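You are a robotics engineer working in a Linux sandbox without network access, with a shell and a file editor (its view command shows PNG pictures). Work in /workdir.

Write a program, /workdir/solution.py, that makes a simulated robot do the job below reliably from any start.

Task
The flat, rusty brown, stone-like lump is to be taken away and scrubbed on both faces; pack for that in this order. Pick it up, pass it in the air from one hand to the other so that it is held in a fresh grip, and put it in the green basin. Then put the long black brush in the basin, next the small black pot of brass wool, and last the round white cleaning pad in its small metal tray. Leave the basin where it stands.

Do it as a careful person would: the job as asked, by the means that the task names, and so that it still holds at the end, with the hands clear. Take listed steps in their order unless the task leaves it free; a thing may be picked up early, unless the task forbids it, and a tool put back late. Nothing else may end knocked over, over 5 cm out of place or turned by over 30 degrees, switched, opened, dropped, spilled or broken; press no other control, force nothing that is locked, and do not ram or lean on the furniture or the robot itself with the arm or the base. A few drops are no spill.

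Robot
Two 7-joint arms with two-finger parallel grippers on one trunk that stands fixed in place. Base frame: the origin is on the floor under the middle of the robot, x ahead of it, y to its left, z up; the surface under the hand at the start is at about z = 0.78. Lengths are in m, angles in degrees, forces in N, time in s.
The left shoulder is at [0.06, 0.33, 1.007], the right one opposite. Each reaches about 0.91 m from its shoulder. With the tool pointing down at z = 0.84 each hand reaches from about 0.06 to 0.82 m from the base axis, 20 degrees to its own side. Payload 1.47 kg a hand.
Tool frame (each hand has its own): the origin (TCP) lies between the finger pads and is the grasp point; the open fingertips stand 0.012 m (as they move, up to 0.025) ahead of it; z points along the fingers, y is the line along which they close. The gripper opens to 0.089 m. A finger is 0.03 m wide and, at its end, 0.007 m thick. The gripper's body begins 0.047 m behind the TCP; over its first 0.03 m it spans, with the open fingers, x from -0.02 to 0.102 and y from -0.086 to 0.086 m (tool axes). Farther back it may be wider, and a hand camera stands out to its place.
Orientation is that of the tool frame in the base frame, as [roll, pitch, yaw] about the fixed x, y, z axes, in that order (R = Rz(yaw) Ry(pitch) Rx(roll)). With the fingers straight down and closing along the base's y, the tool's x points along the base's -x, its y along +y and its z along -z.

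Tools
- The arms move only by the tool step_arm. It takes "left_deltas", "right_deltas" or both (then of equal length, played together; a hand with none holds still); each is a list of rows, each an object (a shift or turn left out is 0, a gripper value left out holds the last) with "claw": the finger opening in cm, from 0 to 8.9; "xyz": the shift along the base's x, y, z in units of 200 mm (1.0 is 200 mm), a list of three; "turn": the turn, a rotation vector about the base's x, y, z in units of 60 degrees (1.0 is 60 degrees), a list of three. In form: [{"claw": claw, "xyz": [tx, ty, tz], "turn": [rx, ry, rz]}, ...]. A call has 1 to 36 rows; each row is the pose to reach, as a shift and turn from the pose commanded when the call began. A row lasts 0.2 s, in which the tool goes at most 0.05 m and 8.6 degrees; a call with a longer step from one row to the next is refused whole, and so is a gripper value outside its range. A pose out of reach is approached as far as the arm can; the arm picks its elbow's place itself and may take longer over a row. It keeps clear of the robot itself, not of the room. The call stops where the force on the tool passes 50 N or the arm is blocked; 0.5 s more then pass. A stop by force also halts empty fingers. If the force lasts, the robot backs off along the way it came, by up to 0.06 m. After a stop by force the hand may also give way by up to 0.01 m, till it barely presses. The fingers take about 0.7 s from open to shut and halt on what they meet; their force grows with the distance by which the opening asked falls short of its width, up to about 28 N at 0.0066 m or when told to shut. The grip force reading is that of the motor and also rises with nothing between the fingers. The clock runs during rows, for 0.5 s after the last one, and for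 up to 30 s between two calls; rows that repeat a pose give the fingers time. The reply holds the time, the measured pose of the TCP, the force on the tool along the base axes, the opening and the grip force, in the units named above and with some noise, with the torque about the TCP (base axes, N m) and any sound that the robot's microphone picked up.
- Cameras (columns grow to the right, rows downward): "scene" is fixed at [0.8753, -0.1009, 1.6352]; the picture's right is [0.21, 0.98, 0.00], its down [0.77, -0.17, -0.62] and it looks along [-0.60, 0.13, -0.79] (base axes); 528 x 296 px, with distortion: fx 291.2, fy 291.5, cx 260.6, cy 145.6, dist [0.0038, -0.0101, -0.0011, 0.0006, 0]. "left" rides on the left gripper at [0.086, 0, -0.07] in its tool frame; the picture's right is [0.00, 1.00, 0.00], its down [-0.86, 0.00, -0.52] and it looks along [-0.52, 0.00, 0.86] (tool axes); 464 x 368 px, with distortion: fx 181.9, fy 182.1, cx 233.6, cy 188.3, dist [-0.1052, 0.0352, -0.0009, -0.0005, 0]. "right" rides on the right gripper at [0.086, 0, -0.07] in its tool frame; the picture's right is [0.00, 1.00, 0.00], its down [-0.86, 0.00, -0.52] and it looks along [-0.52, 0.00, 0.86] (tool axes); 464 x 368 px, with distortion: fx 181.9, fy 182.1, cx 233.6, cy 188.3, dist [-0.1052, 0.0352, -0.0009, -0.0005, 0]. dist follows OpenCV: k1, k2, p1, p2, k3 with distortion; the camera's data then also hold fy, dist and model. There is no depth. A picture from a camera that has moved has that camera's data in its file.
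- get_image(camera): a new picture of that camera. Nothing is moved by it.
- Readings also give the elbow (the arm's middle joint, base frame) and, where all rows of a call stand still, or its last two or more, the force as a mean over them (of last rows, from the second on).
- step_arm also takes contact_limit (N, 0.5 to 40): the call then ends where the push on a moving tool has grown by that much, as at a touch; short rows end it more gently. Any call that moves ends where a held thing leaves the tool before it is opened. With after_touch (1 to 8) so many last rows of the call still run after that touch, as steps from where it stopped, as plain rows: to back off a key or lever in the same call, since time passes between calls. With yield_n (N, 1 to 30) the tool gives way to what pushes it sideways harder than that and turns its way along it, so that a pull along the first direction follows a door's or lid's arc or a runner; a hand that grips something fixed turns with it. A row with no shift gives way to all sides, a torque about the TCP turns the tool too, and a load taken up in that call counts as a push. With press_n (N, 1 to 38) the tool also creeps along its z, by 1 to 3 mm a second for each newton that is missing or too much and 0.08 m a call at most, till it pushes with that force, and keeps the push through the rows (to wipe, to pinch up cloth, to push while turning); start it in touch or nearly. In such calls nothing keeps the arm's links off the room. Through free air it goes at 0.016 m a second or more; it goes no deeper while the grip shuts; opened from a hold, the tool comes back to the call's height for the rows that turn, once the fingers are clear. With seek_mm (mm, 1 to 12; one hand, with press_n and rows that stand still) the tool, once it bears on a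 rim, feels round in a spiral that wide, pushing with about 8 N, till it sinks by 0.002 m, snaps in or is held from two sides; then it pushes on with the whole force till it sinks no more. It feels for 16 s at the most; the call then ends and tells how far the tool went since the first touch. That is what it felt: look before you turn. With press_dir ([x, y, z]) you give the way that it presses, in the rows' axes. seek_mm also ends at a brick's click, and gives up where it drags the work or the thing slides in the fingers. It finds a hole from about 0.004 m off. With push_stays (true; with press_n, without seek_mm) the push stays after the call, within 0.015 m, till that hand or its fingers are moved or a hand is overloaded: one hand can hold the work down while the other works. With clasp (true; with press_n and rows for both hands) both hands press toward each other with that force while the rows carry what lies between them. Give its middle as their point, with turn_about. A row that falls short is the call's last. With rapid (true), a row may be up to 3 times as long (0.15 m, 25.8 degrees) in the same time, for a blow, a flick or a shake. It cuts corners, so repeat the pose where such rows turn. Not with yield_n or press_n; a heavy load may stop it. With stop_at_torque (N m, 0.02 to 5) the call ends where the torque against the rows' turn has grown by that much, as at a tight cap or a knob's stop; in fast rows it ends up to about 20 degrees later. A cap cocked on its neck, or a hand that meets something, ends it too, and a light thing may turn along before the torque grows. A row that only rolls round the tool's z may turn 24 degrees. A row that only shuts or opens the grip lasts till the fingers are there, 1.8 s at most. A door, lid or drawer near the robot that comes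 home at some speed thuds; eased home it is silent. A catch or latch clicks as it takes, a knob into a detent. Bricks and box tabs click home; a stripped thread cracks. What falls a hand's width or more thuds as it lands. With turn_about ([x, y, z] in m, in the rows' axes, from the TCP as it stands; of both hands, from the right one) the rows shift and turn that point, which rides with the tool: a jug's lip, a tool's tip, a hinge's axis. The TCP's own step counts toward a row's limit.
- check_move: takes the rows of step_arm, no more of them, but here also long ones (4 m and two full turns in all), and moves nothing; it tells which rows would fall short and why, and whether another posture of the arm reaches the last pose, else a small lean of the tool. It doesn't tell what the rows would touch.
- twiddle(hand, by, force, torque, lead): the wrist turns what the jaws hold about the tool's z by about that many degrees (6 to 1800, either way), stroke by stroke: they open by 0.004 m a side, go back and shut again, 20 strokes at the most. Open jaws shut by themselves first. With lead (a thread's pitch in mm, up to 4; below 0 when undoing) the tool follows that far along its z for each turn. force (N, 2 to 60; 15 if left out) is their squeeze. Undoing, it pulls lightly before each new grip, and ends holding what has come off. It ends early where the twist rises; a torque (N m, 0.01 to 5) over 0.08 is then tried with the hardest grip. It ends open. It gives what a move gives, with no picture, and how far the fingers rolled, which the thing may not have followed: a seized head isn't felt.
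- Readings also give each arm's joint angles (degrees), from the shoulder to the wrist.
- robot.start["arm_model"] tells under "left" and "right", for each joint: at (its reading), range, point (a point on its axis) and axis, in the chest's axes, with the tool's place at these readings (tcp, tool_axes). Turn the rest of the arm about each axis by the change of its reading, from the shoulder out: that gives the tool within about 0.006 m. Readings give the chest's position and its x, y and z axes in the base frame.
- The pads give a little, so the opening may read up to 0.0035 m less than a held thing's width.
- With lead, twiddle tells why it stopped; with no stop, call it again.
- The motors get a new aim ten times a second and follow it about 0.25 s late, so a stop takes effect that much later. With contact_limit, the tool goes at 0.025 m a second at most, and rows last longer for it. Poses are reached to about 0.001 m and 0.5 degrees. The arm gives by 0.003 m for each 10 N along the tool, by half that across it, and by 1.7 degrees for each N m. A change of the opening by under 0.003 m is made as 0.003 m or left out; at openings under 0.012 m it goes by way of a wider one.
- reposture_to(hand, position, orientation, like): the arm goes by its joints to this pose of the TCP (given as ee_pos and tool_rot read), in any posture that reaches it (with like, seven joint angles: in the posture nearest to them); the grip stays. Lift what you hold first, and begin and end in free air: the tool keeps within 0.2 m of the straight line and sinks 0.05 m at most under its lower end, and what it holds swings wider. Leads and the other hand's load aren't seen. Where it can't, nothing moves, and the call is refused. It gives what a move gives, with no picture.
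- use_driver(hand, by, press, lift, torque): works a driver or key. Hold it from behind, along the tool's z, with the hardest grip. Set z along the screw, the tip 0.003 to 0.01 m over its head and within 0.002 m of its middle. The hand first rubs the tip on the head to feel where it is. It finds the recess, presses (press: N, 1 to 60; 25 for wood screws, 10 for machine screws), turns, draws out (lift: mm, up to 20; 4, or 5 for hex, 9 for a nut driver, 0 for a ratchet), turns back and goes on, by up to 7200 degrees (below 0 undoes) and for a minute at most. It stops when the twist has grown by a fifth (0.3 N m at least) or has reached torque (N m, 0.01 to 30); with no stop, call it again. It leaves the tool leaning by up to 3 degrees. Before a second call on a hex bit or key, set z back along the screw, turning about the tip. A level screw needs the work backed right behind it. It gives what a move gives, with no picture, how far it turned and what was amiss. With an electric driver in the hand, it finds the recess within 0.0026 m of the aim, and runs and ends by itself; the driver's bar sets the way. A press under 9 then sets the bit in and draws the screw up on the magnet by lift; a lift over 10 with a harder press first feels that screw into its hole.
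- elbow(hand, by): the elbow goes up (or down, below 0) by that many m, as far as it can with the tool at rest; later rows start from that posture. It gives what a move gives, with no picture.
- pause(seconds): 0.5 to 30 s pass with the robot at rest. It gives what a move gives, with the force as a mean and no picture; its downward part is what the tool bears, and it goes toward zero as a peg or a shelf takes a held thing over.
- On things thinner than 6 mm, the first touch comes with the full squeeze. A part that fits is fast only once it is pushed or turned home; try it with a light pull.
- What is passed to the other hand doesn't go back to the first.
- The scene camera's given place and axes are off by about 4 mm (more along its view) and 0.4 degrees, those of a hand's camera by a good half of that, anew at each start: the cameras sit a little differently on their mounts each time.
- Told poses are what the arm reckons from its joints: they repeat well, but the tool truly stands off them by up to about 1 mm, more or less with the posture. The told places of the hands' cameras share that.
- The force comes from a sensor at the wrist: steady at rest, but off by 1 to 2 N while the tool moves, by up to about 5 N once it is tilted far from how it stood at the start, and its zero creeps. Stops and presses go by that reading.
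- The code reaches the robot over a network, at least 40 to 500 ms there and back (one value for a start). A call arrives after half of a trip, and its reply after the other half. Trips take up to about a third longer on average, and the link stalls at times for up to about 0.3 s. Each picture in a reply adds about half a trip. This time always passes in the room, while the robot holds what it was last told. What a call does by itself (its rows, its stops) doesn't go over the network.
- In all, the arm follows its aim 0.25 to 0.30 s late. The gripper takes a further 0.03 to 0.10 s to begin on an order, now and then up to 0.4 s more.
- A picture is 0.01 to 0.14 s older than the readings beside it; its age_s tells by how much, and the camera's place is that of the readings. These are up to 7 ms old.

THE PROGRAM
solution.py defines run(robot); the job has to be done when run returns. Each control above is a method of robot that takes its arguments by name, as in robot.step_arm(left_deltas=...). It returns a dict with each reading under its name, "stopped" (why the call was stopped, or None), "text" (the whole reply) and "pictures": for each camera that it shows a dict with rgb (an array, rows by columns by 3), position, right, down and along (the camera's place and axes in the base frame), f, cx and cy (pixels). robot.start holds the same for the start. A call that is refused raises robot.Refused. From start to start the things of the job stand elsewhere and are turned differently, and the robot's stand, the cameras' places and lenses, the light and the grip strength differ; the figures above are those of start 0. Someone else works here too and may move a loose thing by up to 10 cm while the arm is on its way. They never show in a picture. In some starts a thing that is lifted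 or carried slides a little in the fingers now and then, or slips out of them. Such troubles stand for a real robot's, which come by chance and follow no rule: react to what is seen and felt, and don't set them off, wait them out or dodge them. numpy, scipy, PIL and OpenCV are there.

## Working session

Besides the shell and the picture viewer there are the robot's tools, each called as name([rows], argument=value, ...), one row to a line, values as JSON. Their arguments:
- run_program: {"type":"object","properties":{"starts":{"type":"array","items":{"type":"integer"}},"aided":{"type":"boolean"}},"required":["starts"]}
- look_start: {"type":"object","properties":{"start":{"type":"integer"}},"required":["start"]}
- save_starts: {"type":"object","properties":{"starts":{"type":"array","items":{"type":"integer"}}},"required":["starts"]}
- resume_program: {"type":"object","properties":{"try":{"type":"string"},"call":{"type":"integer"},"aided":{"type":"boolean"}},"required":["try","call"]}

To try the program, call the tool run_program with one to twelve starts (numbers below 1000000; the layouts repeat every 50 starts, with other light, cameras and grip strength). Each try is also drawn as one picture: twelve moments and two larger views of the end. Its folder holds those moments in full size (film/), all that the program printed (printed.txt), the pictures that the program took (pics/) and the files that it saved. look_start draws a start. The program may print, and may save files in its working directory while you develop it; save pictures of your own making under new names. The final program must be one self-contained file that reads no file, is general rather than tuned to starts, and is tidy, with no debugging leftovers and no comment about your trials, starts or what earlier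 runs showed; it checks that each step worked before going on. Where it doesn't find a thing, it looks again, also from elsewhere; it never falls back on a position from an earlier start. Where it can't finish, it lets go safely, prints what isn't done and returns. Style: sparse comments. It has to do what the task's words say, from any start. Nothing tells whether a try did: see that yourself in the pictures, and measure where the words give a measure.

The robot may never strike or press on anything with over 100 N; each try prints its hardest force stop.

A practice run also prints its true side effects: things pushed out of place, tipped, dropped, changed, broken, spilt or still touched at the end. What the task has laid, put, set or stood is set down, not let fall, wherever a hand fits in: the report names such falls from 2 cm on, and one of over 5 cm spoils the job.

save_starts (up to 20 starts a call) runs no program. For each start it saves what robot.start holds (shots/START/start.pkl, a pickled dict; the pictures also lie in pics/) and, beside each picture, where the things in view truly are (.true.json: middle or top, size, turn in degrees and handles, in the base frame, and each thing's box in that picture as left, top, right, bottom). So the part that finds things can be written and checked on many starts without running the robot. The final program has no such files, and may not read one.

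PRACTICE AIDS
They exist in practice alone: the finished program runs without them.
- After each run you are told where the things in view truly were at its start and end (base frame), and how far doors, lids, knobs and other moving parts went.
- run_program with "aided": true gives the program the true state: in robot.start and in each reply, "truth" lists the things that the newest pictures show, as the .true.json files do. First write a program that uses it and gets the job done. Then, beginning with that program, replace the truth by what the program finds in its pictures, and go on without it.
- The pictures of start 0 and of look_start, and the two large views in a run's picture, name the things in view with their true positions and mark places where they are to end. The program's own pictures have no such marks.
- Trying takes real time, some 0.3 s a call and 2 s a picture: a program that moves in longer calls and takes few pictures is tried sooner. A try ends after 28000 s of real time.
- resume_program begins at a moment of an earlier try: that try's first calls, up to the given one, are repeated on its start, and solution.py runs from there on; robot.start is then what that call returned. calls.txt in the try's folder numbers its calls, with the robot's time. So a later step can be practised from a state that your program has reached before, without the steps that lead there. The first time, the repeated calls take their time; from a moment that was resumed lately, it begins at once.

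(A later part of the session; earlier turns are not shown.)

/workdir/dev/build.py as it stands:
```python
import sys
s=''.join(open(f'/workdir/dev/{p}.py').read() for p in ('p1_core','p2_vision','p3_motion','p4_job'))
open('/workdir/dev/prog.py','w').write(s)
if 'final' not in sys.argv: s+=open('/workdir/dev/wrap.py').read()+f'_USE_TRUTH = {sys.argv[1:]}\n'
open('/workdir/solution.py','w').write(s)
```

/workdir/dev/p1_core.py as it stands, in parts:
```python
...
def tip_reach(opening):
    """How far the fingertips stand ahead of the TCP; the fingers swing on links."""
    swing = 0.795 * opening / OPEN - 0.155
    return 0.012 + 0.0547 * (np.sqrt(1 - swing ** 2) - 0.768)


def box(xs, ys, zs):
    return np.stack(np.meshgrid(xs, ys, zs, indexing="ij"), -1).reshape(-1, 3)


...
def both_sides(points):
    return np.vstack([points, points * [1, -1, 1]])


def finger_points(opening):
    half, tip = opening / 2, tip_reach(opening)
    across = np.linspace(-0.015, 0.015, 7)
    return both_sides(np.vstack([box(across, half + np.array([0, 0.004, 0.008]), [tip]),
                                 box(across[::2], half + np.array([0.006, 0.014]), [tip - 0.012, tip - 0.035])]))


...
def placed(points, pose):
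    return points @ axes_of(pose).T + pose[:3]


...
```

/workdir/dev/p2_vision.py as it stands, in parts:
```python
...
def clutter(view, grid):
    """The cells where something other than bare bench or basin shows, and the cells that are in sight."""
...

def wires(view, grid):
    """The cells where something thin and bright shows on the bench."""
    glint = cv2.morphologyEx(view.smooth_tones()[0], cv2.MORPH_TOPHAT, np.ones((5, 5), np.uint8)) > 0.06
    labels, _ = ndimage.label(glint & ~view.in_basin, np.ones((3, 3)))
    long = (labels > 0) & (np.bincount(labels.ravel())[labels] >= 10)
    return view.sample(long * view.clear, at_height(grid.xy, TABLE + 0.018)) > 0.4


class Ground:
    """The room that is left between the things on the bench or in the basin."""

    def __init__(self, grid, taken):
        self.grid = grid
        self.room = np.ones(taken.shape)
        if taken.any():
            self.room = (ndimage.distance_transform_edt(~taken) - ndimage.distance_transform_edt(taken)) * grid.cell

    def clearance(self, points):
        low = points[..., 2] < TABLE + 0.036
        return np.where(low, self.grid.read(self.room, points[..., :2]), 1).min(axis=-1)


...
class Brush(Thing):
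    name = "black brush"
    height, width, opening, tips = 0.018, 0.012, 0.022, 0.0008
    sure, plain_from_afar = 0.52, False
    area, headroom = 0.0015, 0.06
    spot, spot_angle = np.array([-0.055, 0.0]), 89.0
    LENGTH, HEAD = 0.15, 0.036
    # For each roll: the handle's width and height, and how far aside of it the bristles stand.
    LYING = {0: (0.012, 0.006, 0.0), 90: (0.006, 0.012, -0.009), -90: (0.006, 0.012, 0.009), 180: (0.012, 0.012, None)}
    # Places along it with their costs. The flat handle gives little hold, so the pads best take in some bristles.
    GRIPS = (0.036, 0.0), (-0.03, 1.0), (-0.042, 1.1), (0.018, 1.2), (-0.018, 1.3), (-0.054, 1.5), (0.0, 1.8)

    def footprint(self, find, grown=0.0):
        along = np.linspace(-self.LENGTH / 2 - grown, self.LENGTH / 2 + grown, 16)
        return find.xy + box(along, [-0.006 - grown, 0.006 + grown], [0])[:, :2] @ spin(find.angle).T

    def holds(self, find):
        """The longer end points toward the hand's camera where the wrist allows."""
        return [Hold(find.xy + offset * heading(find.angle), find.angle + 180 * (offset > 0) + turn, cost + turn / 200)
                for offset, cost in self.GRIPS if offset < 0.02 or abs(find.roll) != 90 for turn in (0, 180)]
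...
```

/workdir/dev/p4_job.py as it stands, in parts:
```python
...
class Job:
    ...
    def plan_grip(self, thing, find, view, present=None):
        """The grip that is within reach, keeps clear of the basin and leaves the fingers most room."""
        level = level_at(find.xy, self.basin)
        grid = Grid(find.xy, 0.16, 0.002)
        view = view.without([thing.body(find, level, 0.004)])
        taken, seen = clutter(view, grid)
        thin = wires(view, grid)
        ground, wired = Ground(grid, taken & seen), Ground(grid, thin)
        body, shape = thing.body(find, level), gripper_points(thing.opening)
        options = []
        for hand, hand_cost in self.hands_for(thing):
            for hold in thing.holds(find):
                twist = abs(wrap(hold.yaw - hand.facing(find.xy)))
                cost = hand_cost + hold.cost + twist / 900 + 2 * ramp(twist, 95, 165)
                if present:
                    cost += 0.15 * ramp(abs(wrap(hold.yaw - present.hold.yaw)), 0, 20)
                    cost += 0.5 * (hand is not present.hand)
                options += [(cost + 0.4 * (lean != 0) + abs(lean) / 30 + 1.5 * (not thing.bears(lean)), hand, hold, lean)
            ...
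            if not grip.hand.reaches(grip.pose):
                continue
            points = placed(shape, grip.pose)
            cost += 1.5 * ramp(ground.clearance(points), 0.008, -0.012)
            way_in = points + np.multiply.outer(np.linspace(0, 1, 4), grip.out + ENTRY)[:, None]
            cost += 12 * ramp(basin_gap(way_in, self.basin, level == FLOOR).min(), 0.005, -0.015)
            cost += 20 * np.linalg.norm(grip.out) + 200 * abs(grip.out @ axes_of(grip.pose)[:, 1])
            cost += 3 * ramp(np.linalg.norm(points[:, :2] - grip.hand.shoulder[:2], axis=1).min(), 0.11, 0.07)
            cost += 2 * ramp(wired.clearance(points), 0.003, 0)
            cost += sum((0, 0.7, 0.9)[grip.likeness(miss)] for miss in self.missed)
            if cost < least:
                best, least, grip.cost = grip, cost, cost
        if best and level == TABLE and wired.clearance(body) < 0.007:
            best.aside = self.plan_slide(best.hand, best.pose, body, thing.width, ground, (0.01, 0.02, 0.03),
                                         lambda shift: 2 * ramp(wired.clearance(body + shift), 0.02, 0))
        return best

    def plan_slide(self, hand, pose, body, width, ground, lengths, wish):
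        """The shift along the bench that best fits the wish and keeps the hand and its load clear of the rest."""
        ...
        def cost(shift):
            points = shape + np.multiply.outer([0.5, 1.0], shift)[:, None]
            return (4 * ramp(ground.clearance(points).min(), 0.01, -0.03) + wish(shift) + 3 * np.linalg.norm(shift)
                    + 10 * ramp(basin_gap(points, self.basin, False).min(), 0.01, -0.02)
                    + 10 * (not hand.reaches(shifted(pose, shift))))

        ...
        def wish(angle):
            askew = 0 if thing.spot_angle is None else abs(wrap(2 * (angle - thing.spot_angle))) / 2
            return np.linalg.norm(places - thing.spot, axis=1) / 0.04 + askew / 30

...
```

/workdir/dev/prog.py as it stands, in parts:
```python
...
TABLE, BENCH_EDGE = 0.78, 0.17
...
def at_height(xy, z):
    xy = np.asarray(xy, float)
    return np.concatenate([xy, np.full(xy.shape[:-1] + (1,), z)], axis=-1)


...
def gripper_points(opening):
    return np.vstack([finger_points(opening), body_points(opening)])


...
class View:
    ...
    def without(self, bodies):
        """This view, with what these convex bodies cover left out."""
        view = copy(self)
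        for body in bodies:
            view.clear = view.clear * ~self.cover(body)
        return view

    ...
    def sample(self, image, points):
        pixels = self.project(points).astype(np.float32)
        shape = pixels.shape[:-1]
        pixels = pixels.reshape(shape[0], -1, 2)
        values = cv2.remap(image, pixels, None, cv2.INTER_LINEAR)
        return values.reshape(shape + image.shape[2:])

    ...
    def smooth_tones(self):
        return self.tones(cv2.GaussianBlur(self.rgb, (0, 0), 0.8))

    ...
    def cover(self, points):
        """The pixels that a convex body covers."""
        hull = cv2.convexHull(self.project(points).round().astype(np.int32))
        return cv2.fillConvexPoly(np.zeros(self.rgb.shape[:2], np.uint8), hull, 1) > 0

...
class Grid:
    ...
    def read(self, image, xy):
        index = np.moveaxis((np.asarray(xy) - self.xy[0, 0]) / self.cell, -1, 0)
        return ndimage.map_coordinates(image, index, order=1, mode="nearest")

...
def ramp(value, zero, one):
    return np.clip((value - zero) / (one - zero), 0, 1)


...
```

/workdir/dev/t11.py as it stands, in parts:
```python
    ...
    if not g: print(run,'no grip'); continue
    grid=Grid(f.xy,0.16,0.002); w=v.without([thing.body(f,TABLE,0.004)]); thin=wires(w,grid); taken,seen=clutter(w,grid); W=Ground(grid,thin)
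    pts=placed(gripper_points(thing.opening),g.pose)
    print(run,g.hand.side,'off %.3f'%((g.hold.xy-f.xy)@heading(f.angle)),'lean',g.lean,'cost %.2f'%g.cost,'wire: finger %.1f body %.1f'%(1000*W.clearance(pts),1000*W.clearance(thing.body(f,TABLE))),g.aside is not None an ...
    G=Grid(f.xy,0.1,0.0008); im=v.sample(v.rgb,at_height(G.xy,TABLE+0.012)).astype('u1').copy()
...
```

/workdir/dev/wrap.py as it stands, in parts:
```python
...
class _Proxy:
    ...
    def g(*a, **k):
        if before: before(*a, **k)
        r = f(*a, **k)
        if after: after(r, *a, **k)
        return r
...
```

View /workdir/view/a.png

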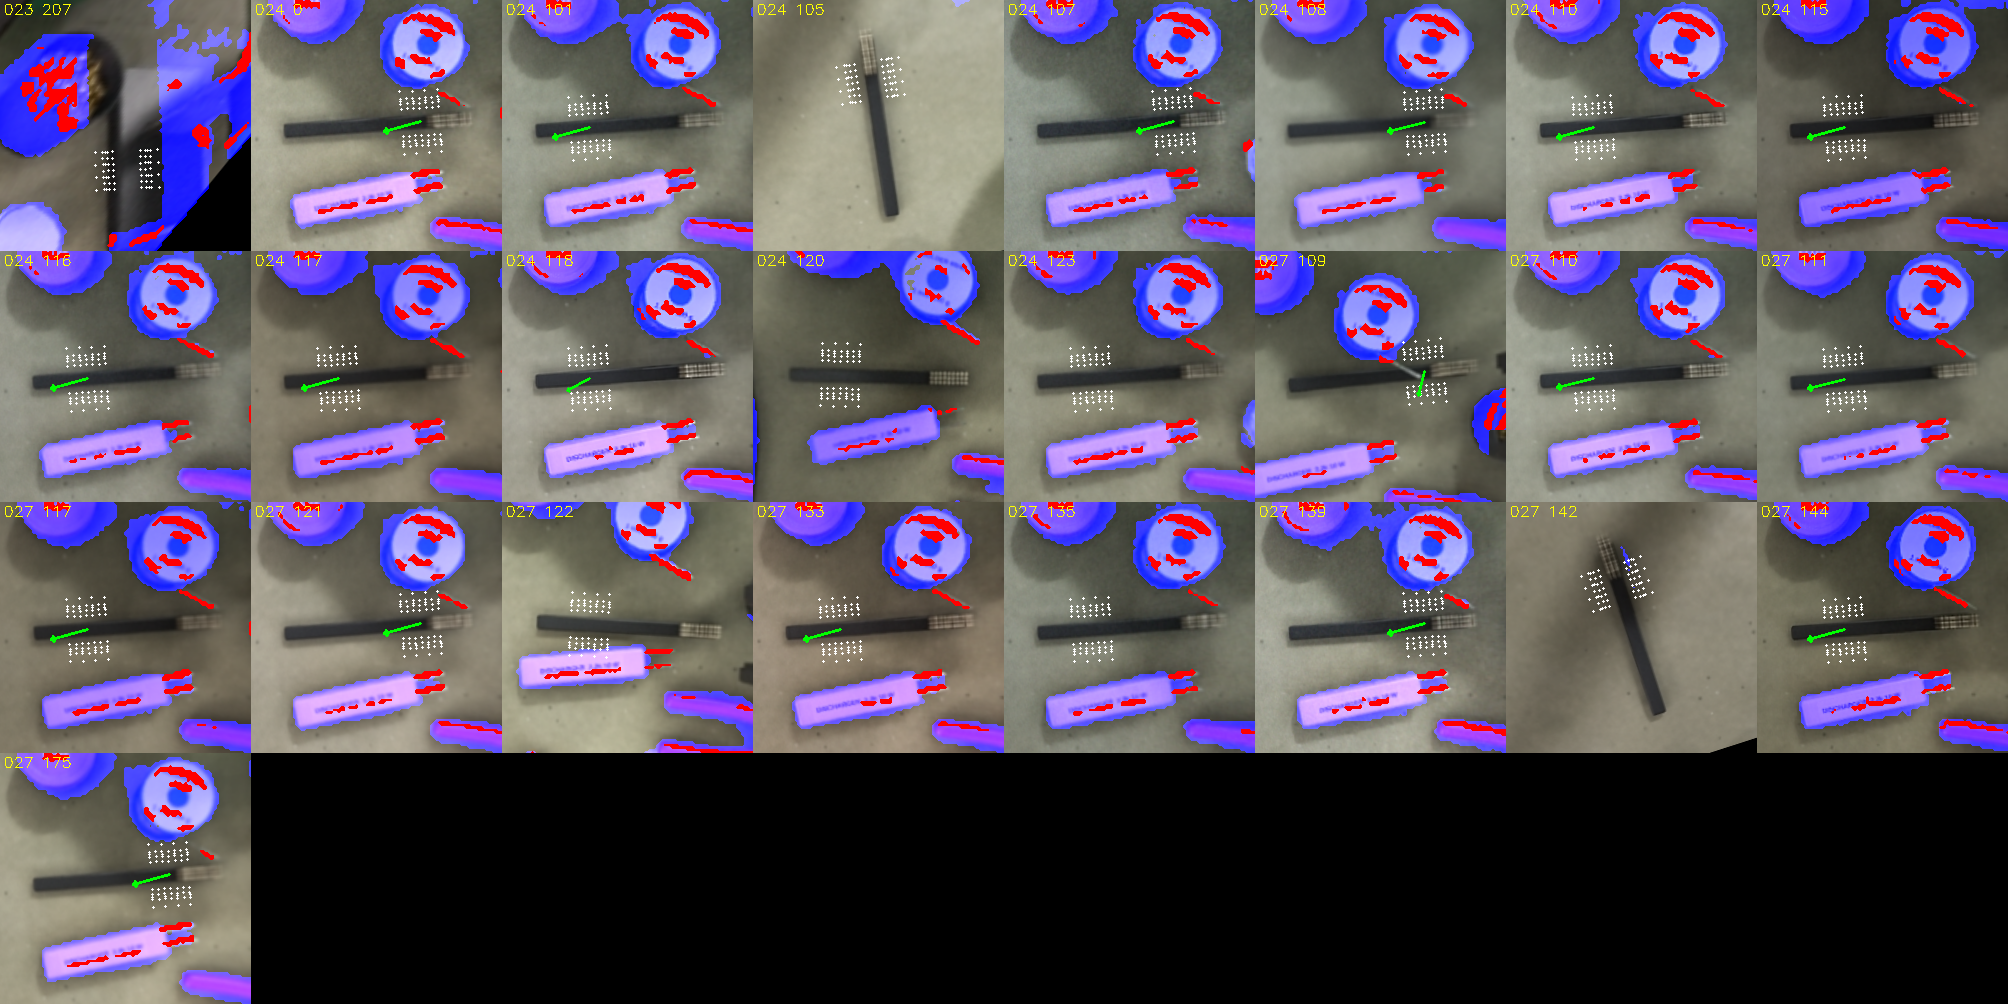

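```bash
cd /workdir/dev; cat > ed.py <<'E'
def sub(f,a,b):
    s=open(f).read(); assert s.count(a)==1,(f,a,s.count(a)); open(f,'w').write(s.replace(a,b))
E
python - <<'E'
from ed import sub
sub('p2_vision.py','''    GRIPS = (0.036, 0.0), (-0.03, 1.0), (-0.042, 1.1), (0.018, 1.2), (-0.018, 1.3), (-0.054, 1.5), (0.0, 1.8)
''','''    GRIPS = ((0.036, 0.0), (0.032, 0.4), (0.05, 0.5), (0.063, 0.8), (-0.03, 1.0), (-0.042, 1.1), (0.018, 1.2),
             (-0.018, 1.3), (-0.054, 1.5), (0.0, 1.8))
''')
sub('p2_vision.py','0.018, 0.012, 0.022, 0.0008','0.018, 0.012, 0.02, 0.0008')
sub('p4_job.py','cost += 2 * ramp(wired.clearance(points), 0.003, 0)','cost += 2 * ramp(wired.clearance(points), 0.0015, -0.0015)')
sub('p4_job.py','wish(shift) + 3 * np.linalg.norm(shift)','wish(shift) + 8 * np.linalg.norm(shift)')
E
python build.py; python t11.py Brush 027 024 022 021; cp ../view/a.png ../view/b.png; python t11.py Pad 027 024 |cut -c1-120;  python t11.py Lump 027 024 | cut -c1-120; python t11.py Pot 027 024 | cut -c1-120
```

```text
021_start0 right off -0.030 lean 0 cost 1.32 wire: finger 36.6 body 6.1 [ 15. -26.]
021_start101 right off -0.030 lean 0 cost 1.32 wire: finger 30.8 body 5.6 [ 15. -26.]
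021_start105 none
021_start107 right off -0.030 lean 0 cost 1.32 wire: finger 31.9 body 5.2 [ 17. -10.]
021_start108 right off -0.030 lean 0 cost 1.32 wire: finger 28.4 body 5.7 [ 15. -26.]
024_start0 left off 0.036 lean 0 cost 0.36 wire: finger 1.8 body 5.7 [  8. -29.]
024_start101 left off 0.032 lean 0 cost 1.32 wire: finger 0.7 body 5.8 [  8. -29.]
024_start105 left off 0.036 lean 0 cost 0.08 wire: finger 1000.0 body 1000.0 False
024_start107 left off 0.036 lean 0 cost 0.29 wire: finger 3.4 body 6.7 [  8. -29.]
024_start108 left off 0.036 lean 0 cost 0.39 wire: finger 2.6 body 6.0 [  8. -29.]
024_start110 left off 0.032 lean 0 cost 0.76 wire: finger 3.0 body 5.3 [  8. -29.]
024_start115 right off -0.030 lean 0 cost 1.32 wire: finger 35.0 body 5.3 [  8. -29.]
024_start116 left off 0.036 lean -8 cost 1.19 wire: finger 1.3 body 5.6 [  8. -29.]
024_start117 right off -0.030 lean 0 cost 1.32 wire: finger 35.9 body 6.1 [  8. -29.]
024_start118 left off 0.032 lean 0 cost 0.63 wire: finger 3.0 body 7.0 [  8. -29.]
024_start120 left off 0.032 lean 0 cost 1.29 wire: finger 3.4 body 18.6 False
024_start123 right off -0.030 lean 0 cost 1.33 wire: finger 35.0 body 7.7 False
027_start109 left off 0.050 lean 0 cost 0.56 wire: finger 22.6 body 5.6 [ 17. -10.]
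027_start110 left off 0.032 lean 0 cost 0.78 wire: finger 3.0 body 6.1 [  8. -29.]
027_start111 right off -0.030 lean 0 cost 1.32 wire: finger 34.3 body 4.8 [  8. -29.]
027_start117 right off -0.030 lean 0 cost 1.32 wire: finger 35.8 body 6.0 [  8. -29.]
027_start121 left off 0.036 lean 0 cost 0.46 wire: finger 1.4 body 5.6 [  8. -29.]
027_start122 left off 0.063 lean 0 cost 0.88 wire: finger 11.1 body 10.2 False
027_start133 right off -0.030 lean 0 cost 1.33 wire: finger 34.4 body 5.6 [  8. -29.]
027_start135 left off 0.032 lean 0 cost 0.64 wire: finger 3.0 body 8.0 False
027_start139 left off 0.036 lean 0 cost 0.43 wire: finger 3.4 body 5.6 [  8. -29.]
027_start142 left off 0.036 lean 0 cost 0.84 wire: finger 70.1 body 59.6 False
027_start144 right off -0.030 lean 0 cost 1.32 wire: finger 31.0 body 5.4 [  8. -29.]
027_start175 left off 0.036 lean 0 cost 0.33 wire: finger 10.5 body 6.4 [  8. -29.]
024_start0 left off 0.000 lean 0 cost 0.00 wire: finger 25.5 body 47.4 False
024_start101 left off 0.000 lean 0 cost 0.01 wire: finger 3.7 body 6.0 [-20.   0.]
024_start105 left off 0.000 lean 0 cost 0.01 wire: finger 18.5 body 31.3 False
024_start107 left off 0.000 lean 0 cost 0.00 wire: finger 28.8 body 34.2 False
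024_start108 left off 0.000 lean 0 cost 0.00 wire: finger 38.0 body 25.8 False
024_start110 left off 0.000 lean 0 cost 0.04 wire: finger 23.3 body 41.7 False
024_start115 left off 0.000 lean 0 cost 0.87 wire: finger 15.9 body 15.7 False
024_start116 left off 0.000 lean 0 cost 0.00 wire: finger 32.0 body 54.3 False
024_start117 left off 0.000 lean 0 cost 0.00 wire: finger 30.8 body 52.1 False
024_start118 left off 0.000 lean 0 cost 0.01 wire: finger 42.6 body 37.3 False
024_start120 left off 0.000 lean 0 cost 0.01 wire: finger 13.9 body 29.4 False
024_start123 left off 0.000 lean 0 cost 0.00 wire: finger 31.6 body 38.8 False
027_start109 left off 0.000 lean 25 cost 1.24 wire: finger 41.3 body 50.0 False
027_start110 left off 0.000 lean 0 cost 0.04 wire: finger 23.3 body 42.4 False
027_start111 left off 0.000 lean 20 cost 1.07 wire: finger 59.2 body 50.3 False
027_start117 left off 0.000 lean 0 cost 0.00 wire: finger 26.5 body 47.8 False
027_start121 left off 0.000 lean 0 cost 0.03 wire: finger 25.7 body 42.9 False
027_start122 left off 0.000 lean 20 cost 1.07 wire: finger 53.6 body 46.0 False
027_start133 left off 0.000 lean 0 cost 0.03 wire: finger 25.1 body 39.5 False
027_start135 left off 0.000 lean 20 cost 1.07 wire: finger 55.0 body 39.3 False
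027_start139 left off 0.000 lean 25 cost 1.23 wire: finger 71.7 body 76.2 False
027_start142 left off 0.000 lean 20 cost 1.07 wire: finger 59.5 body 50.6 False
027_start144 left off 0.000 lean 45 cost 1.90 wire: finger 47.9 body 70.0 False
027_start175 left off 0.000 lean 0 cost 0.03 wire: finger 23.3 body 27.2 False
024_start0 right off 0.003 lean 0 cost 0.05 wire: finger 64.6 body 60.6 False
024_start101 right off 0.003 lean 0 cost 0.04 wire: finger 70.6 body 73.6 False
024_start105 right off 0.003 lean 0 cost 0.03 wire: finger 48.7 body 25.9 False
024_start107 right off 0.003 lean 0 cost 0.02 wire: finger 70.0 body 83.7 False
024_start108 right off 0.003 lean 0 cost 0.01 wire: finger 70.4 body 58.2 False
024_start110 right off 0.003 lean 0 cost 0.09 wire: finger 67.1 body 74.5 False
024_start115 right off 0.003 lean 0 cost 0.99 wire: finger 61.5 body 68.8 False
024_start116 right off 0.003 lean 0 cost 0.43 wire: finger 10.1 body 14.6 False
024_start117 right off 0.003 lean 0 cost 0.09 wire: finger 97.3 body 116.3 False
024_start118 right off 0.003 lean 0 cost 0.05 wire: finger 80.1 body 78.8 False
024_start120 right off 0.003 lean 0 cost 0.01 wire: finger 21.9 body 30.6 False
024_start123 right off 0.003 lean 0 cost 0.03 wire: finger 77.6 body 92.3 False
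027_start109 right off 0.003 lean -8 cost 2.47 wire: finger 0.2 body 7.6 False
027_start110 right off 0.003 lean 0 cost 0.09 wire: finger 65.7 body 74.0 False
027_start111 right off 0.003 lean 0 cost 0.07 wire: finger 36.5 body 55.3 False
027_start117 right off 0.003 lean 8 cost 0.70 wire: finger 85.6 body 65.9 False
027_start121 right off 0.003 lean 0 cost 0.23 wire: finger 12.4 body 31.0 False
027_start122 right off 0.003 lean 0 cost 0.94 wire: finger 82.2 body 103.8 False
027_start133 right off 0.003 lean 0 cost 0.08 wire: finger 86.3 body 106.3 False
027_start135 right off 0.003 lean 0 cost 0.08 wire: finger 87.8 body 87.2 False
027_start139 right off 0.003 lean 0 cost 0.09 wire: finger 41.8 body 59.4 False
027_start142 right off -0.007 lean 0 cost 1.41 wire: finger 39.3 body 10.1 False
027_start144 right off 0.003 lean 0 cost 0.20 wire: finger 68.7 body 78.0 False
027_start175 right off -0.007 lean 0 cost 1.30 wire: finger 56.8 body 65.3 False
024_start0 left off 0.000 lean 0 cost 0.84 wire: finger 23.0 body 46.1 False
024_start101 left off 0.000 lean 0 cost 0.62 wire: finger 21.8 body 46.0 False
024_start105 left off 0.000 lean 0 cost 0.69 wire: finger 24.8 body 48.1 False
024_start107 left off 0.000 lean 0 cost 0.88 wire: finger 11.4 body 35.7 False
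024_start108 left off 0.000 lean 0 cost 0.55 wire: finger 27.5 body 51.7 False
024_start110 left off 0.000 lean 0 cost 0.79 wire: finger 24.8 body 47.7 False
024_start115 left off 0.000 lean 0 cost 0.59 wire: finger 24.9 body 33.2 False
024_start116 left off 0.000 lean 0 cost 0.83 wire: finger 23.2 body 48.0 False
024_start117 left off 0.000 lean -20 cost 2.39 wire: finger 30.3 body 34.3 False
024_start118 left off 0.000 lean 0 cost 1.12 wire: finger 2.6 body 19.2 False
024_start120 left off 0.000 lean 0 cost 0.86 wire: finger 5.3 body 11.5 False
024_start123 left off 0.000 lean 0 cost 0.47 wire: finger 27.0 body 51.7 False
027_start109 left off 0.000 lean 0 cost 0.02 wire: finger 25.4 body 21.8 False
027_start110 left off 0.000 lean 0 cost 0.91 wire: finger 21.6 body 23.4 False
027_start111 left off 0.000 lean 0 cost 0.68 wire: finger 29.6 body 46.1 False
027_start117 left off 0.000 lean 0 cost 0.82 wire: finger 26.1 body 48.5 False
027_start121 left off 0.000 lean 0 cost 0.52 wire: finger 26.2 body 51.3 False
027_start122 left off 0.000 lean 0 cost 0.04 wire: finger 10.7 body 26.8 False
027_start133 left off 0.000 lean 0 cost 0.63 wire: finger 24.9 body 29.6 False
027_start135 left off 0.000 lean 0 cost 1.03 wire: finger 21.2 body 46.1 False
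027_start139 left off 0.000 lean 0 cost 0.02 wire: finger 11.9 body 29.1 False
027_start142 left off 0.000 lean 0 cost 0.55 wire: finger 23.5 body 47.7 False
027_start144 left off 0.000 lean 0 cost 0.05 wire: finger 8.5 body 11.7 False
027_start175 left off 0.000 lean 0 cost 0.69 wire: finger 23.2 body 48.1 False
```

View /workdir/view/b.png

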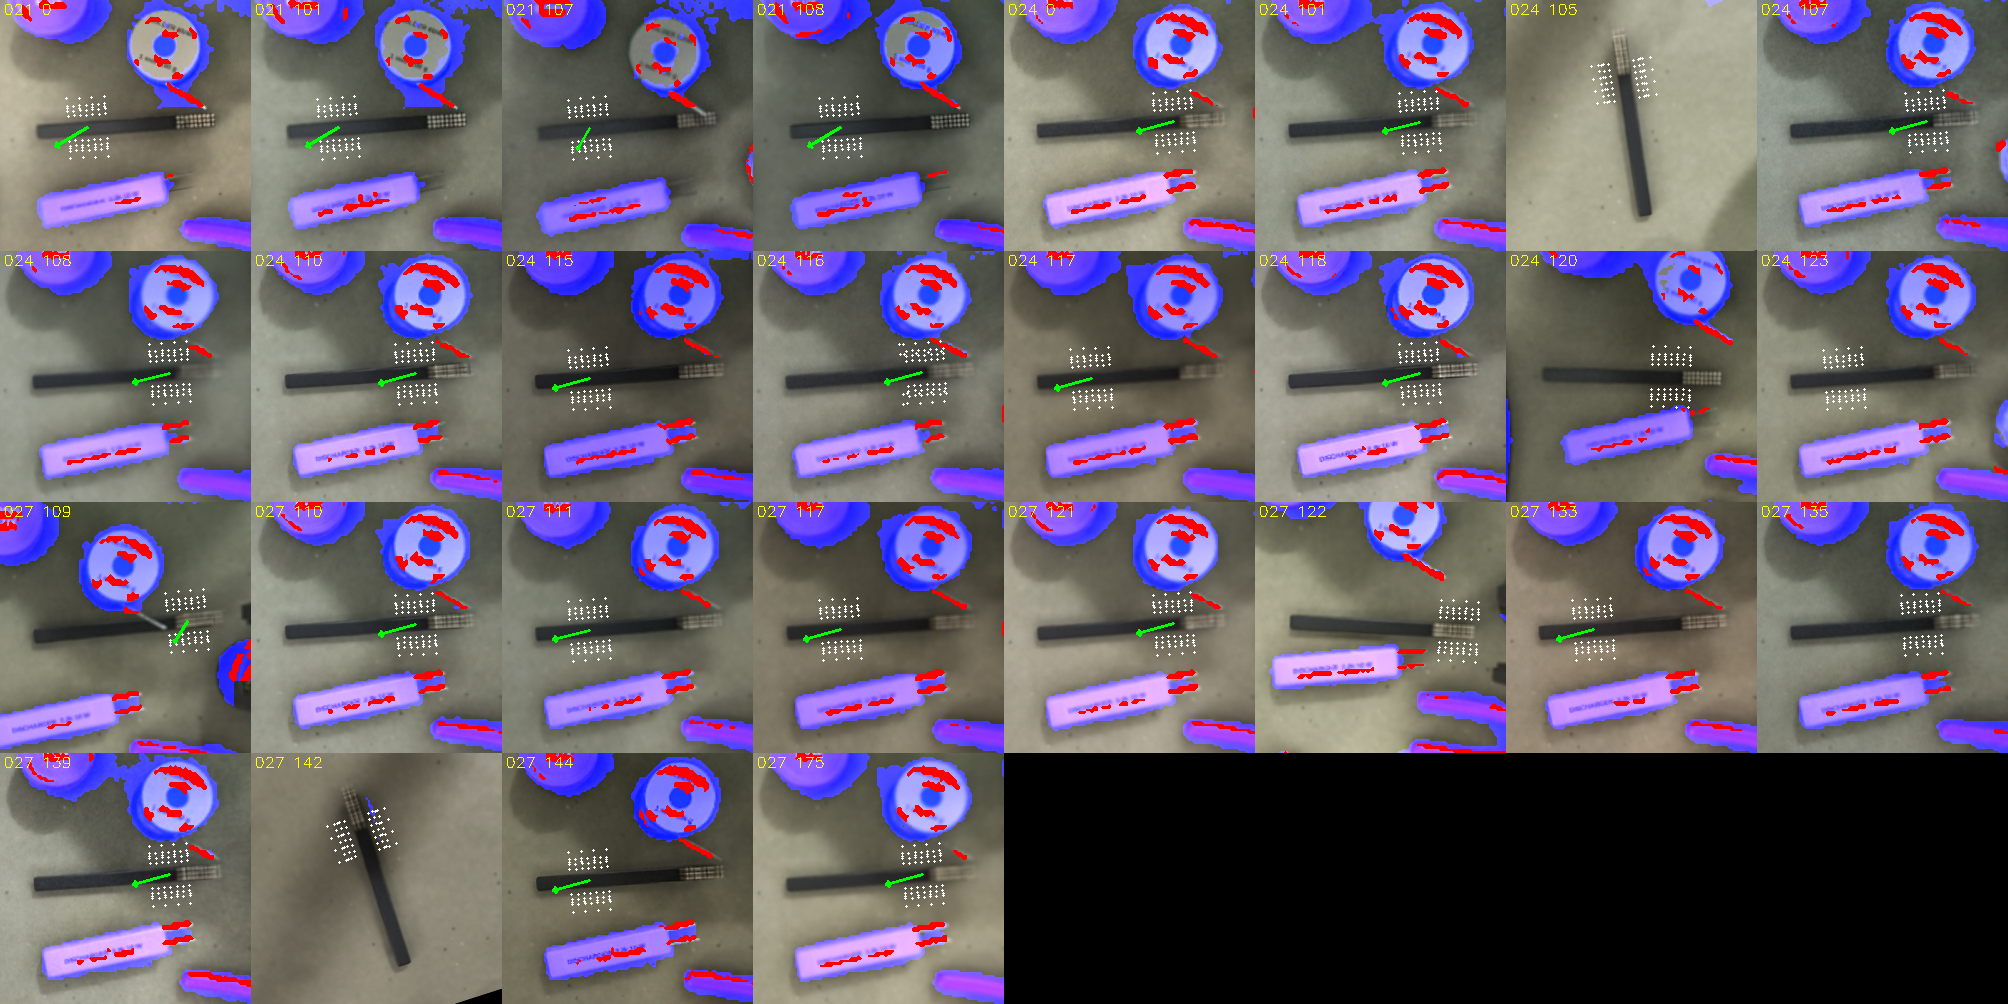

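```bash
cd /workdir/dev; python - <<'E'
from ed import sub
sub('p1_core.py','''def finger_points(opening):
    half, tip = opening / 2, tip_reach(opening)
    across = np.linspace(-0.015, 0.015, 7)
    return both_sides(np.vstack([box(across, half + np.array([0, 0.004, 0.008]), [tip]),
                                 box(across[::2], half + np.array([0.006, 0.014]), [tip - 0.012, tip - 0.035])]))
''','''def tip_points(opening):
    return both_sides(box(np.linspace(-0.015, 0.015, 7), opening / 2 + np.array([0, 0.004, 0.008]), [tip_reach(opening)]))


def finger_points(opening):
    half, tip = opening / 2, tip_reach(opening)
    shanks = box(np.linspace(-0.015, 0.015, 4), half + np.array([0.006, 0.014]), [tip - 0.012, tip - 0.035])
    return np.vstack([tip_points(opening), both_sides(shanks)])
''')
sub('p2_vision.py','TABLE + 0.018)) > 0.4','TABLE + 0.022)) > 0.4')
sub('p4_job.py','cost += 2 * ramp(wired.clearance(points), 0.0015, -0.0015)','cost += 2 * ramp(wired.clearance(placed(tip_points(thing.opening), grip.pose)), 0.002, 0)')
sub('t11.py','1000*W.clearance(pts)','1000*W.clearance(placed(tip_points(thing.opening),g.pose))')
E
python build.py; python t11.py Brush 027 024 022 021 | cut -c1-100;  python t11.py Lump 027 024 | awk '$8>0.3' | cut -c1-120
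```

```text
021_start0 right off -0.030 lean 0 cost 1.32 wire: finger 40.7 body 6.1 [ 15. -26.]
021_start101 right off -0.030 lean 0 cost 1.32 wire: finger 36.9 body 5.6 [ 15. -26.]
021_start105 none
021_start107 right off -0.030 lean 0 cost 1.32 wire: finger 36.3 body 5.2 [ 17. -10.]
021_start108 left off 0.032 lean 0 cost 1.08 wire: finger 2.4 body 5.7 [  8. -29.]
024_start0 left off 0.036 lean 0 cost 0.36 wire: finger 2.2 body 5.4 [  8. -29.]
024_start101 left off 0.036 lean 0 cost 0.35 wire: finger 2.4 body 5.5 [  8. -29.]
024_start105 left off 0.036 lean 0 cost 0.08 wire: finger 1000.0 body 1000.0 False
024_start107 left off 0.036 lean 0 cost 0.29 wire: finger 2.3 body 5.1 [  8. -29.]
024_start108 left off 0.032 lean 0 cost 0.79 wire: finger 4.5 body 5.7 [  8. -29.]
024_start110 left off 0.036 lean 0 cost 0.30 wire: finger 2.5 body 5.9 [  8. -29.]
024_start115 left off 0.036 lean 0 cost 0.30 wire: finger 2.6 body 5.7 [  8. -29.]
024_start116 left off 0.036 lean 0 cost 0.38 wire: finger 2.2 body 5.3 [  8. -29.]
024_start117 left off 0.036 lean 0 cost 0.38 wire: finger 2.4 body 5.8 [  8. -29.]
024_start118 left off 0.036 lean 0 cost 0.25 wire: finger 2.9 body 6.2 [  8. -29.]
024_start120 left off 0.036 lean 0 cost 0.89 wire: finger 7.2 body 18.6 False
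024_start123 left off 0.036 lean 0 cost 0.32 wire: finger 2.6 body 6.5 [  8. -29.]
027_start109 left off 0.050 lean 0 cost 0.56 wire: finger 22.1 body 5.6 [ 17. -10.]
027_start110 left off 0.036 lean 0 cost 0.30 wire: finger 3.0 body 6.1 [  8. -29.]
027_start111 left off 0.032 lean 0 cost 0.83 wire: finger 2.5 body 4.7 [  8. -29.]
027_start117 left off 0.036 lean 0 cost 0.41 wire: finger 2.4 body 5.7 [  8. -29.]
027_start121 left off 0.036 lean 0 cost 0.41 wire: finger 2.3 body 5.6 [  8. -29.]
027_start122 left off 0.063 lean 0 cost 0.88 wire: finger 13.3 body 10.2 False
027_start133 left off 0.036 lean 0 cost 0.36 wire: finger 2.6 body 5.7 [  8. -29.]
027_start135 left off 0.036 lean 0 cost 0.26 wire: finger 3.6 body 7.8 False
027_start139 left off 0.036 lean 0 cost 0.43 wire: finger 2.4 body 5.3 [  8. -29.]
027_start142 left off 0.036 lean 0 cost 0.84 wire: finger 70.5 body 57.9 False
027_start144 left off 0.036 lean 0 cost 0.30 wire: finger 2.4 body 5.0 [  8. -29.]
027_start175 left off 0.036 lean 0 cost 0.33 wire: finger 6.5 body 5.3 [  8. -29.]
024_start115 right off 0.003 lean 0 cost 0.99 wire: finger 58.9 body 65.0 False
024_start116 right off 0.003 lean 0 cost 0.43 wire: finger 11.8 body 13.7 False
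027_start109 right off 0.003 lean 0 cost 1.94 wire: finger 1.0 body 6.7 [ 26. -15.]
027_start117 right off 0.003 lean 8 cost 0.70 wire: finger 84.8 body 63.1 False
027_start122 right off 0.003 lean 0 cost 0.94 wire: finger 86.2 body 102.0 False
027_start142 right off -0.007 lean 0 cost 1.41 wire: finger 42.5 body 10.1 False
027_start175 right off -0.007 lean 0 cost 1.30 wire: finger 59.7 body 60.6 False
```

View /workdir/view/a.png

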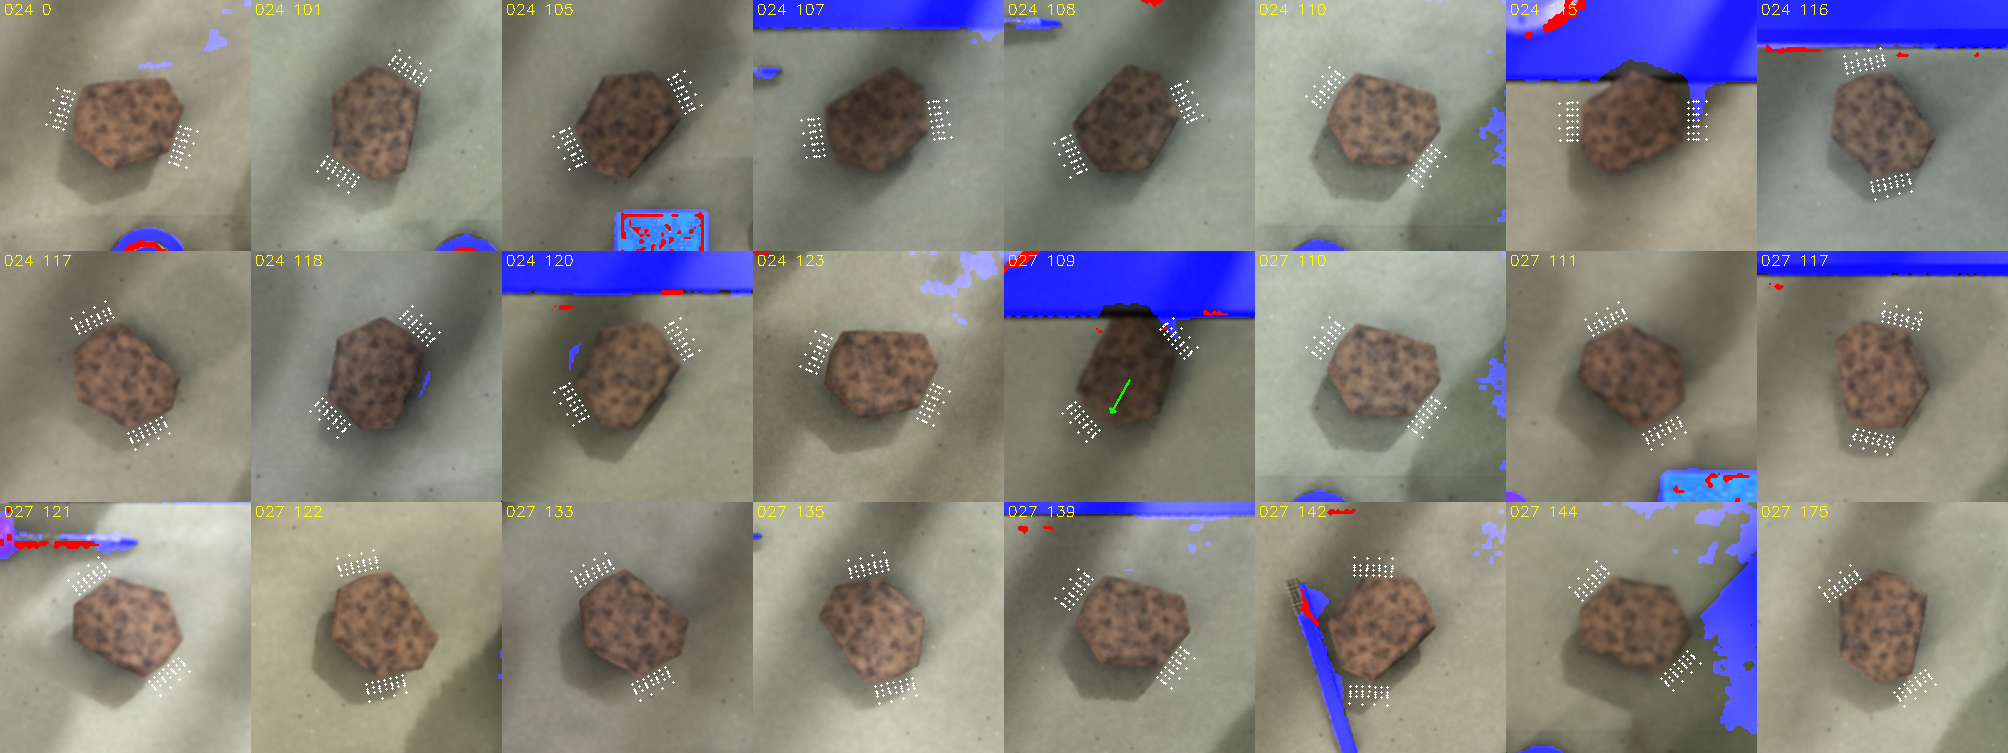

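```bash
cd /workdir/dev; python - <<'E'
from ed import sub
s=open('p2_vision.py').read()
a=s.index('def wires('); b=s.index('class Ground')
s=s[:a]+'''def wires(view, grid, body):
    """The cells where something thin and bright shows on the bench, and where it goes on over this body."""
    glint = cv2.morphologyEx(view.smooth_tones()[0], cv2.MORPH_TOPHAT, np.ones((5, 5), np.uint8)) > 0.06
    labels, _ = ndimage.label(glint & ~view.in_basin & (view.clear > 0), np.ones((3, 3)))
    lengths = np.bincount(labels.ravel(), ~view.cover(body).ravel())
    return view.sample(np.float32((labels > 0) & (lengths[labels] >= 8)), at_height(grid.xy, TABLE + 0.022)) > 0.4


'''+s[b:]
open('p2_vision.py','w').write(s)
sub('p4_job.py','''        view = view.without([thing.body(find, level, 0.004)])
        taken, seen = clutter(view, grid)
        thin = wires(view, grid)
        ground, wired = Ground(grid, taken & seen), Ground(grid, thin)
        body, shape = thing.body(find, level), gripper_points(thing.opening)
''','''        body, roughly = thing.body(find, level), thing.body(find, level, 0.004)
        taken, seen = clutter(view.without([roughly]), grid)
        ground, wired = Ground(grid, taken & seen), Ground(grid, wires(view, grid, roughly))
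        shape, tips = gripper_points(thing.opening), np.vstack([tip_points(thing.opening), tip_points(thing.width)])
''')
sub('p4_job.py','placed(tip_points(thing.opening), grip.pose)), 0.002, 0)','placed(tips, grip.pose)), 0.002, 0)')
sub('p4_job.py','''        if best and level == TABLE and wired.clearance(body) < 0.007:
            best.aside = self.plan_slide(best.hand, best.pose, body, thing.width, ground, (0.01, 0.02, 0.03),
                                         lambda shift: 2 * ramp(wired.clearance(body + shift), 0.02, 0))
        return best
''','''        if best and level == TABLE and wired.clearance(body) < 0.005:
            best.aside = self.plan_escape(best, thing, ground, wired)
        return best

    def plan_escape(self, grip, thing, ground, wired):
        """The shift that draws a thing out from under a wire before it is lifted."""
        body, tips = thing.body(grip.find, TABLE), placed(tip_points(thing.width), grip.pose)

        def wish(shift):
            on_the_way = wired.clearance(tips + np.outer(np.linspace(0.1, 1, 10), shift)[:, None]).min()
            return 3 * ramp(wired.clearance(body + shift), 0.01, -0.002) + ramp(on_the_way, 0.002, -0.002)

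        return self.plan_slide(grip.hand, grip.pose, body, thing.width, ground, (0.01, 0.02, 0.03), wish)
''')
sub('t11.py','thin=wires(w,grid)','thin=wires(v,grid,thing.body(f,TABLE,0.004))')
E
python build.py; python t11.py Brush 027 024 022 021 020| cut -c1-100; cp ../view/a.png ../view/b.png; for t in Lump Pot Pad; do python t11.py $t 027 024 | grep -v False | cut -c1-120; done
```

```text
020_start0 left off 0.063 lean 0 cost 0.86 wire: finger 2.8 body 10.1 False
020_start105 left off 0.036 lean 0 cost 0.84 wire: finger 56.9 body 46.6 False
020_start107 right off -0.030 lean 0 cost 1.32 wire: finger 36.9 body -3.7 [ 15. -26.]
021_start0 right off -0.030 lean 0 cost 1.32 wire: finger 37.0 body 1.4 [10.  0.]
021_start101 right off -0.030 lean 0 cost 1.32 wire: finger 36.9 body 0.4 [10.  0.]
021_start105 none
021_start107 right off -0.030 lean 0 cost 1.32 wire: finger 36.3 body -0.0 [ 15. -26.]
021_start108 left off 0.032 lean 0 cost 1.08 wire: finger 2.4 body 1.5 [ 10. -17.]
024_start0 left off 0.036 lean 0 cost 0.36 wire: finger 2.2 body 3.9 [7. 7.]
024_start101 left off 0.036 lean 0 cost 0.35 wire: finger 2.4 body 5.5 False
024_start105 left off 0.036 lean 0 cost 0.08 wire: finger 1000.0 body 1000.0 False
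024_start107 left off 0.036 lean 0 cost 0.29 wire: finger 2.3 body 5.1 False
024_start108 left off 0.032 lean 0 cost 0.79 wire: finger 4.5 body 5.7 False
024_start110 left off 0.036 lean 0 cost 0.30 wire: finger 2.5 body 5.3 False
024_start115 left off 0.036 lean 0 cost 0.30 wire: finger 2.6 body 5.7 False
024_start116 left off 0.036 lean 0 cost 0.38 wire: finger 2.2 body 3.8 [ 7. -7.]
024_start117 left off 0.036 lean 0 cost 0.38 wire: finger 2.4 body 4.2 [7. 7.]
024_start118 left off 0.036 lean 0 cost 0.25 wire: finger 2.9 body 6.2 False
024_start120 left off 0.036 lean 0 cost 0.89 wire: finger 7.2 body 18.6 False
024_start123 left off 0.036 lean 0 cost 0.32 wire: finger 2.6 body 6.5 False
027_start109 left off 0.050 lean 0 cost 0.56 wire: finger 9.1 body -1.2 [29. -8.]
027_start110 left off 0.036 lean 0 cost 0.30 wire: finger 3.0 body 6.1 False
027_start111 left off 0.032 lean 0 cost 0.83 wire: finger 2.5 body 3.3 [7. 7.]
027_start117 left off 0.036 lean 0 cost 0.41 wire: finger 2.4 body 5.7 False
027_start121 left off 0.036 lean 0 cost 0.41 wire: finger 2.3 body 4.0 [7. 7.]
027_start122 left off 0.063 lean 0 cost 0.88 wire: finger 13.3 body 10.2 False
027_start133 left off 0.036 lean 0 cost 0.36 wire: finger 2.6 body 5.7 False
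027_start135 left off 0.036 lean 0 cost 0.26 wire: finger 3.6 body 7.8 False
027_start139 left off 0.036 lean 0 cost 0.43 wire: finger 2.4 body 3.8 [7. 7.]
027_start142 left off 0.036 lean 0 cost 0.84 wire: finger 69.9 body 53.8 False
027_start144 left off 0.036 lean 0 cost 0.30 wire: finger 2.4 body 4.6 [7. 7.]
027_start175 left off 0.036 lean 0 cost 0.33 wire: finger 6.5 body 4.9 [7. 7.]
027_start144 left off 0.000 lean 0 cost 0.05 wire: finger 9.5 body 0.3 [ -0. -10.]
```

View /workdir/view/b.png

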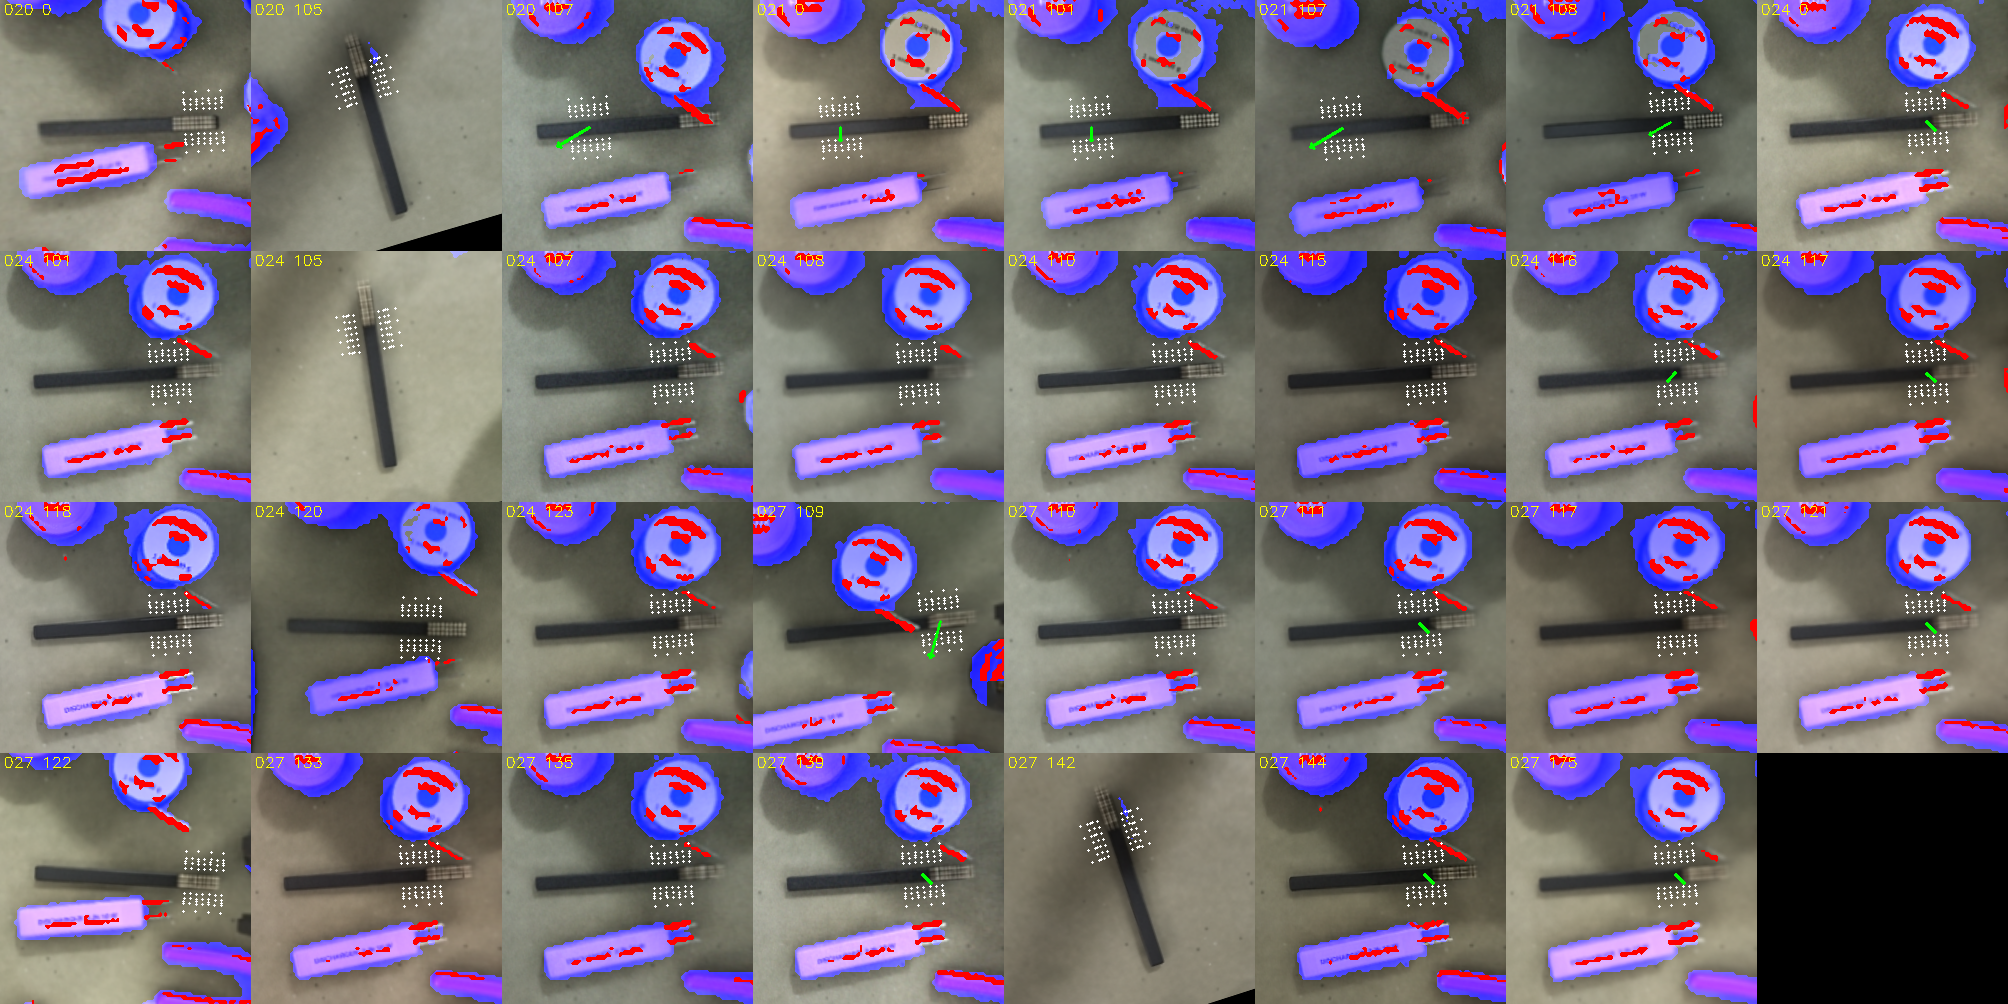

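```bash
cd /workdir/dev; python - <<'E'
from ed import sub
sub('p4_job.py','wired.clearance(body + shift), 0.01, -0.002)','wired.clearance(body + shift), 0.012, -0.002)')
E
python build.py
```

```text
(no output)
```

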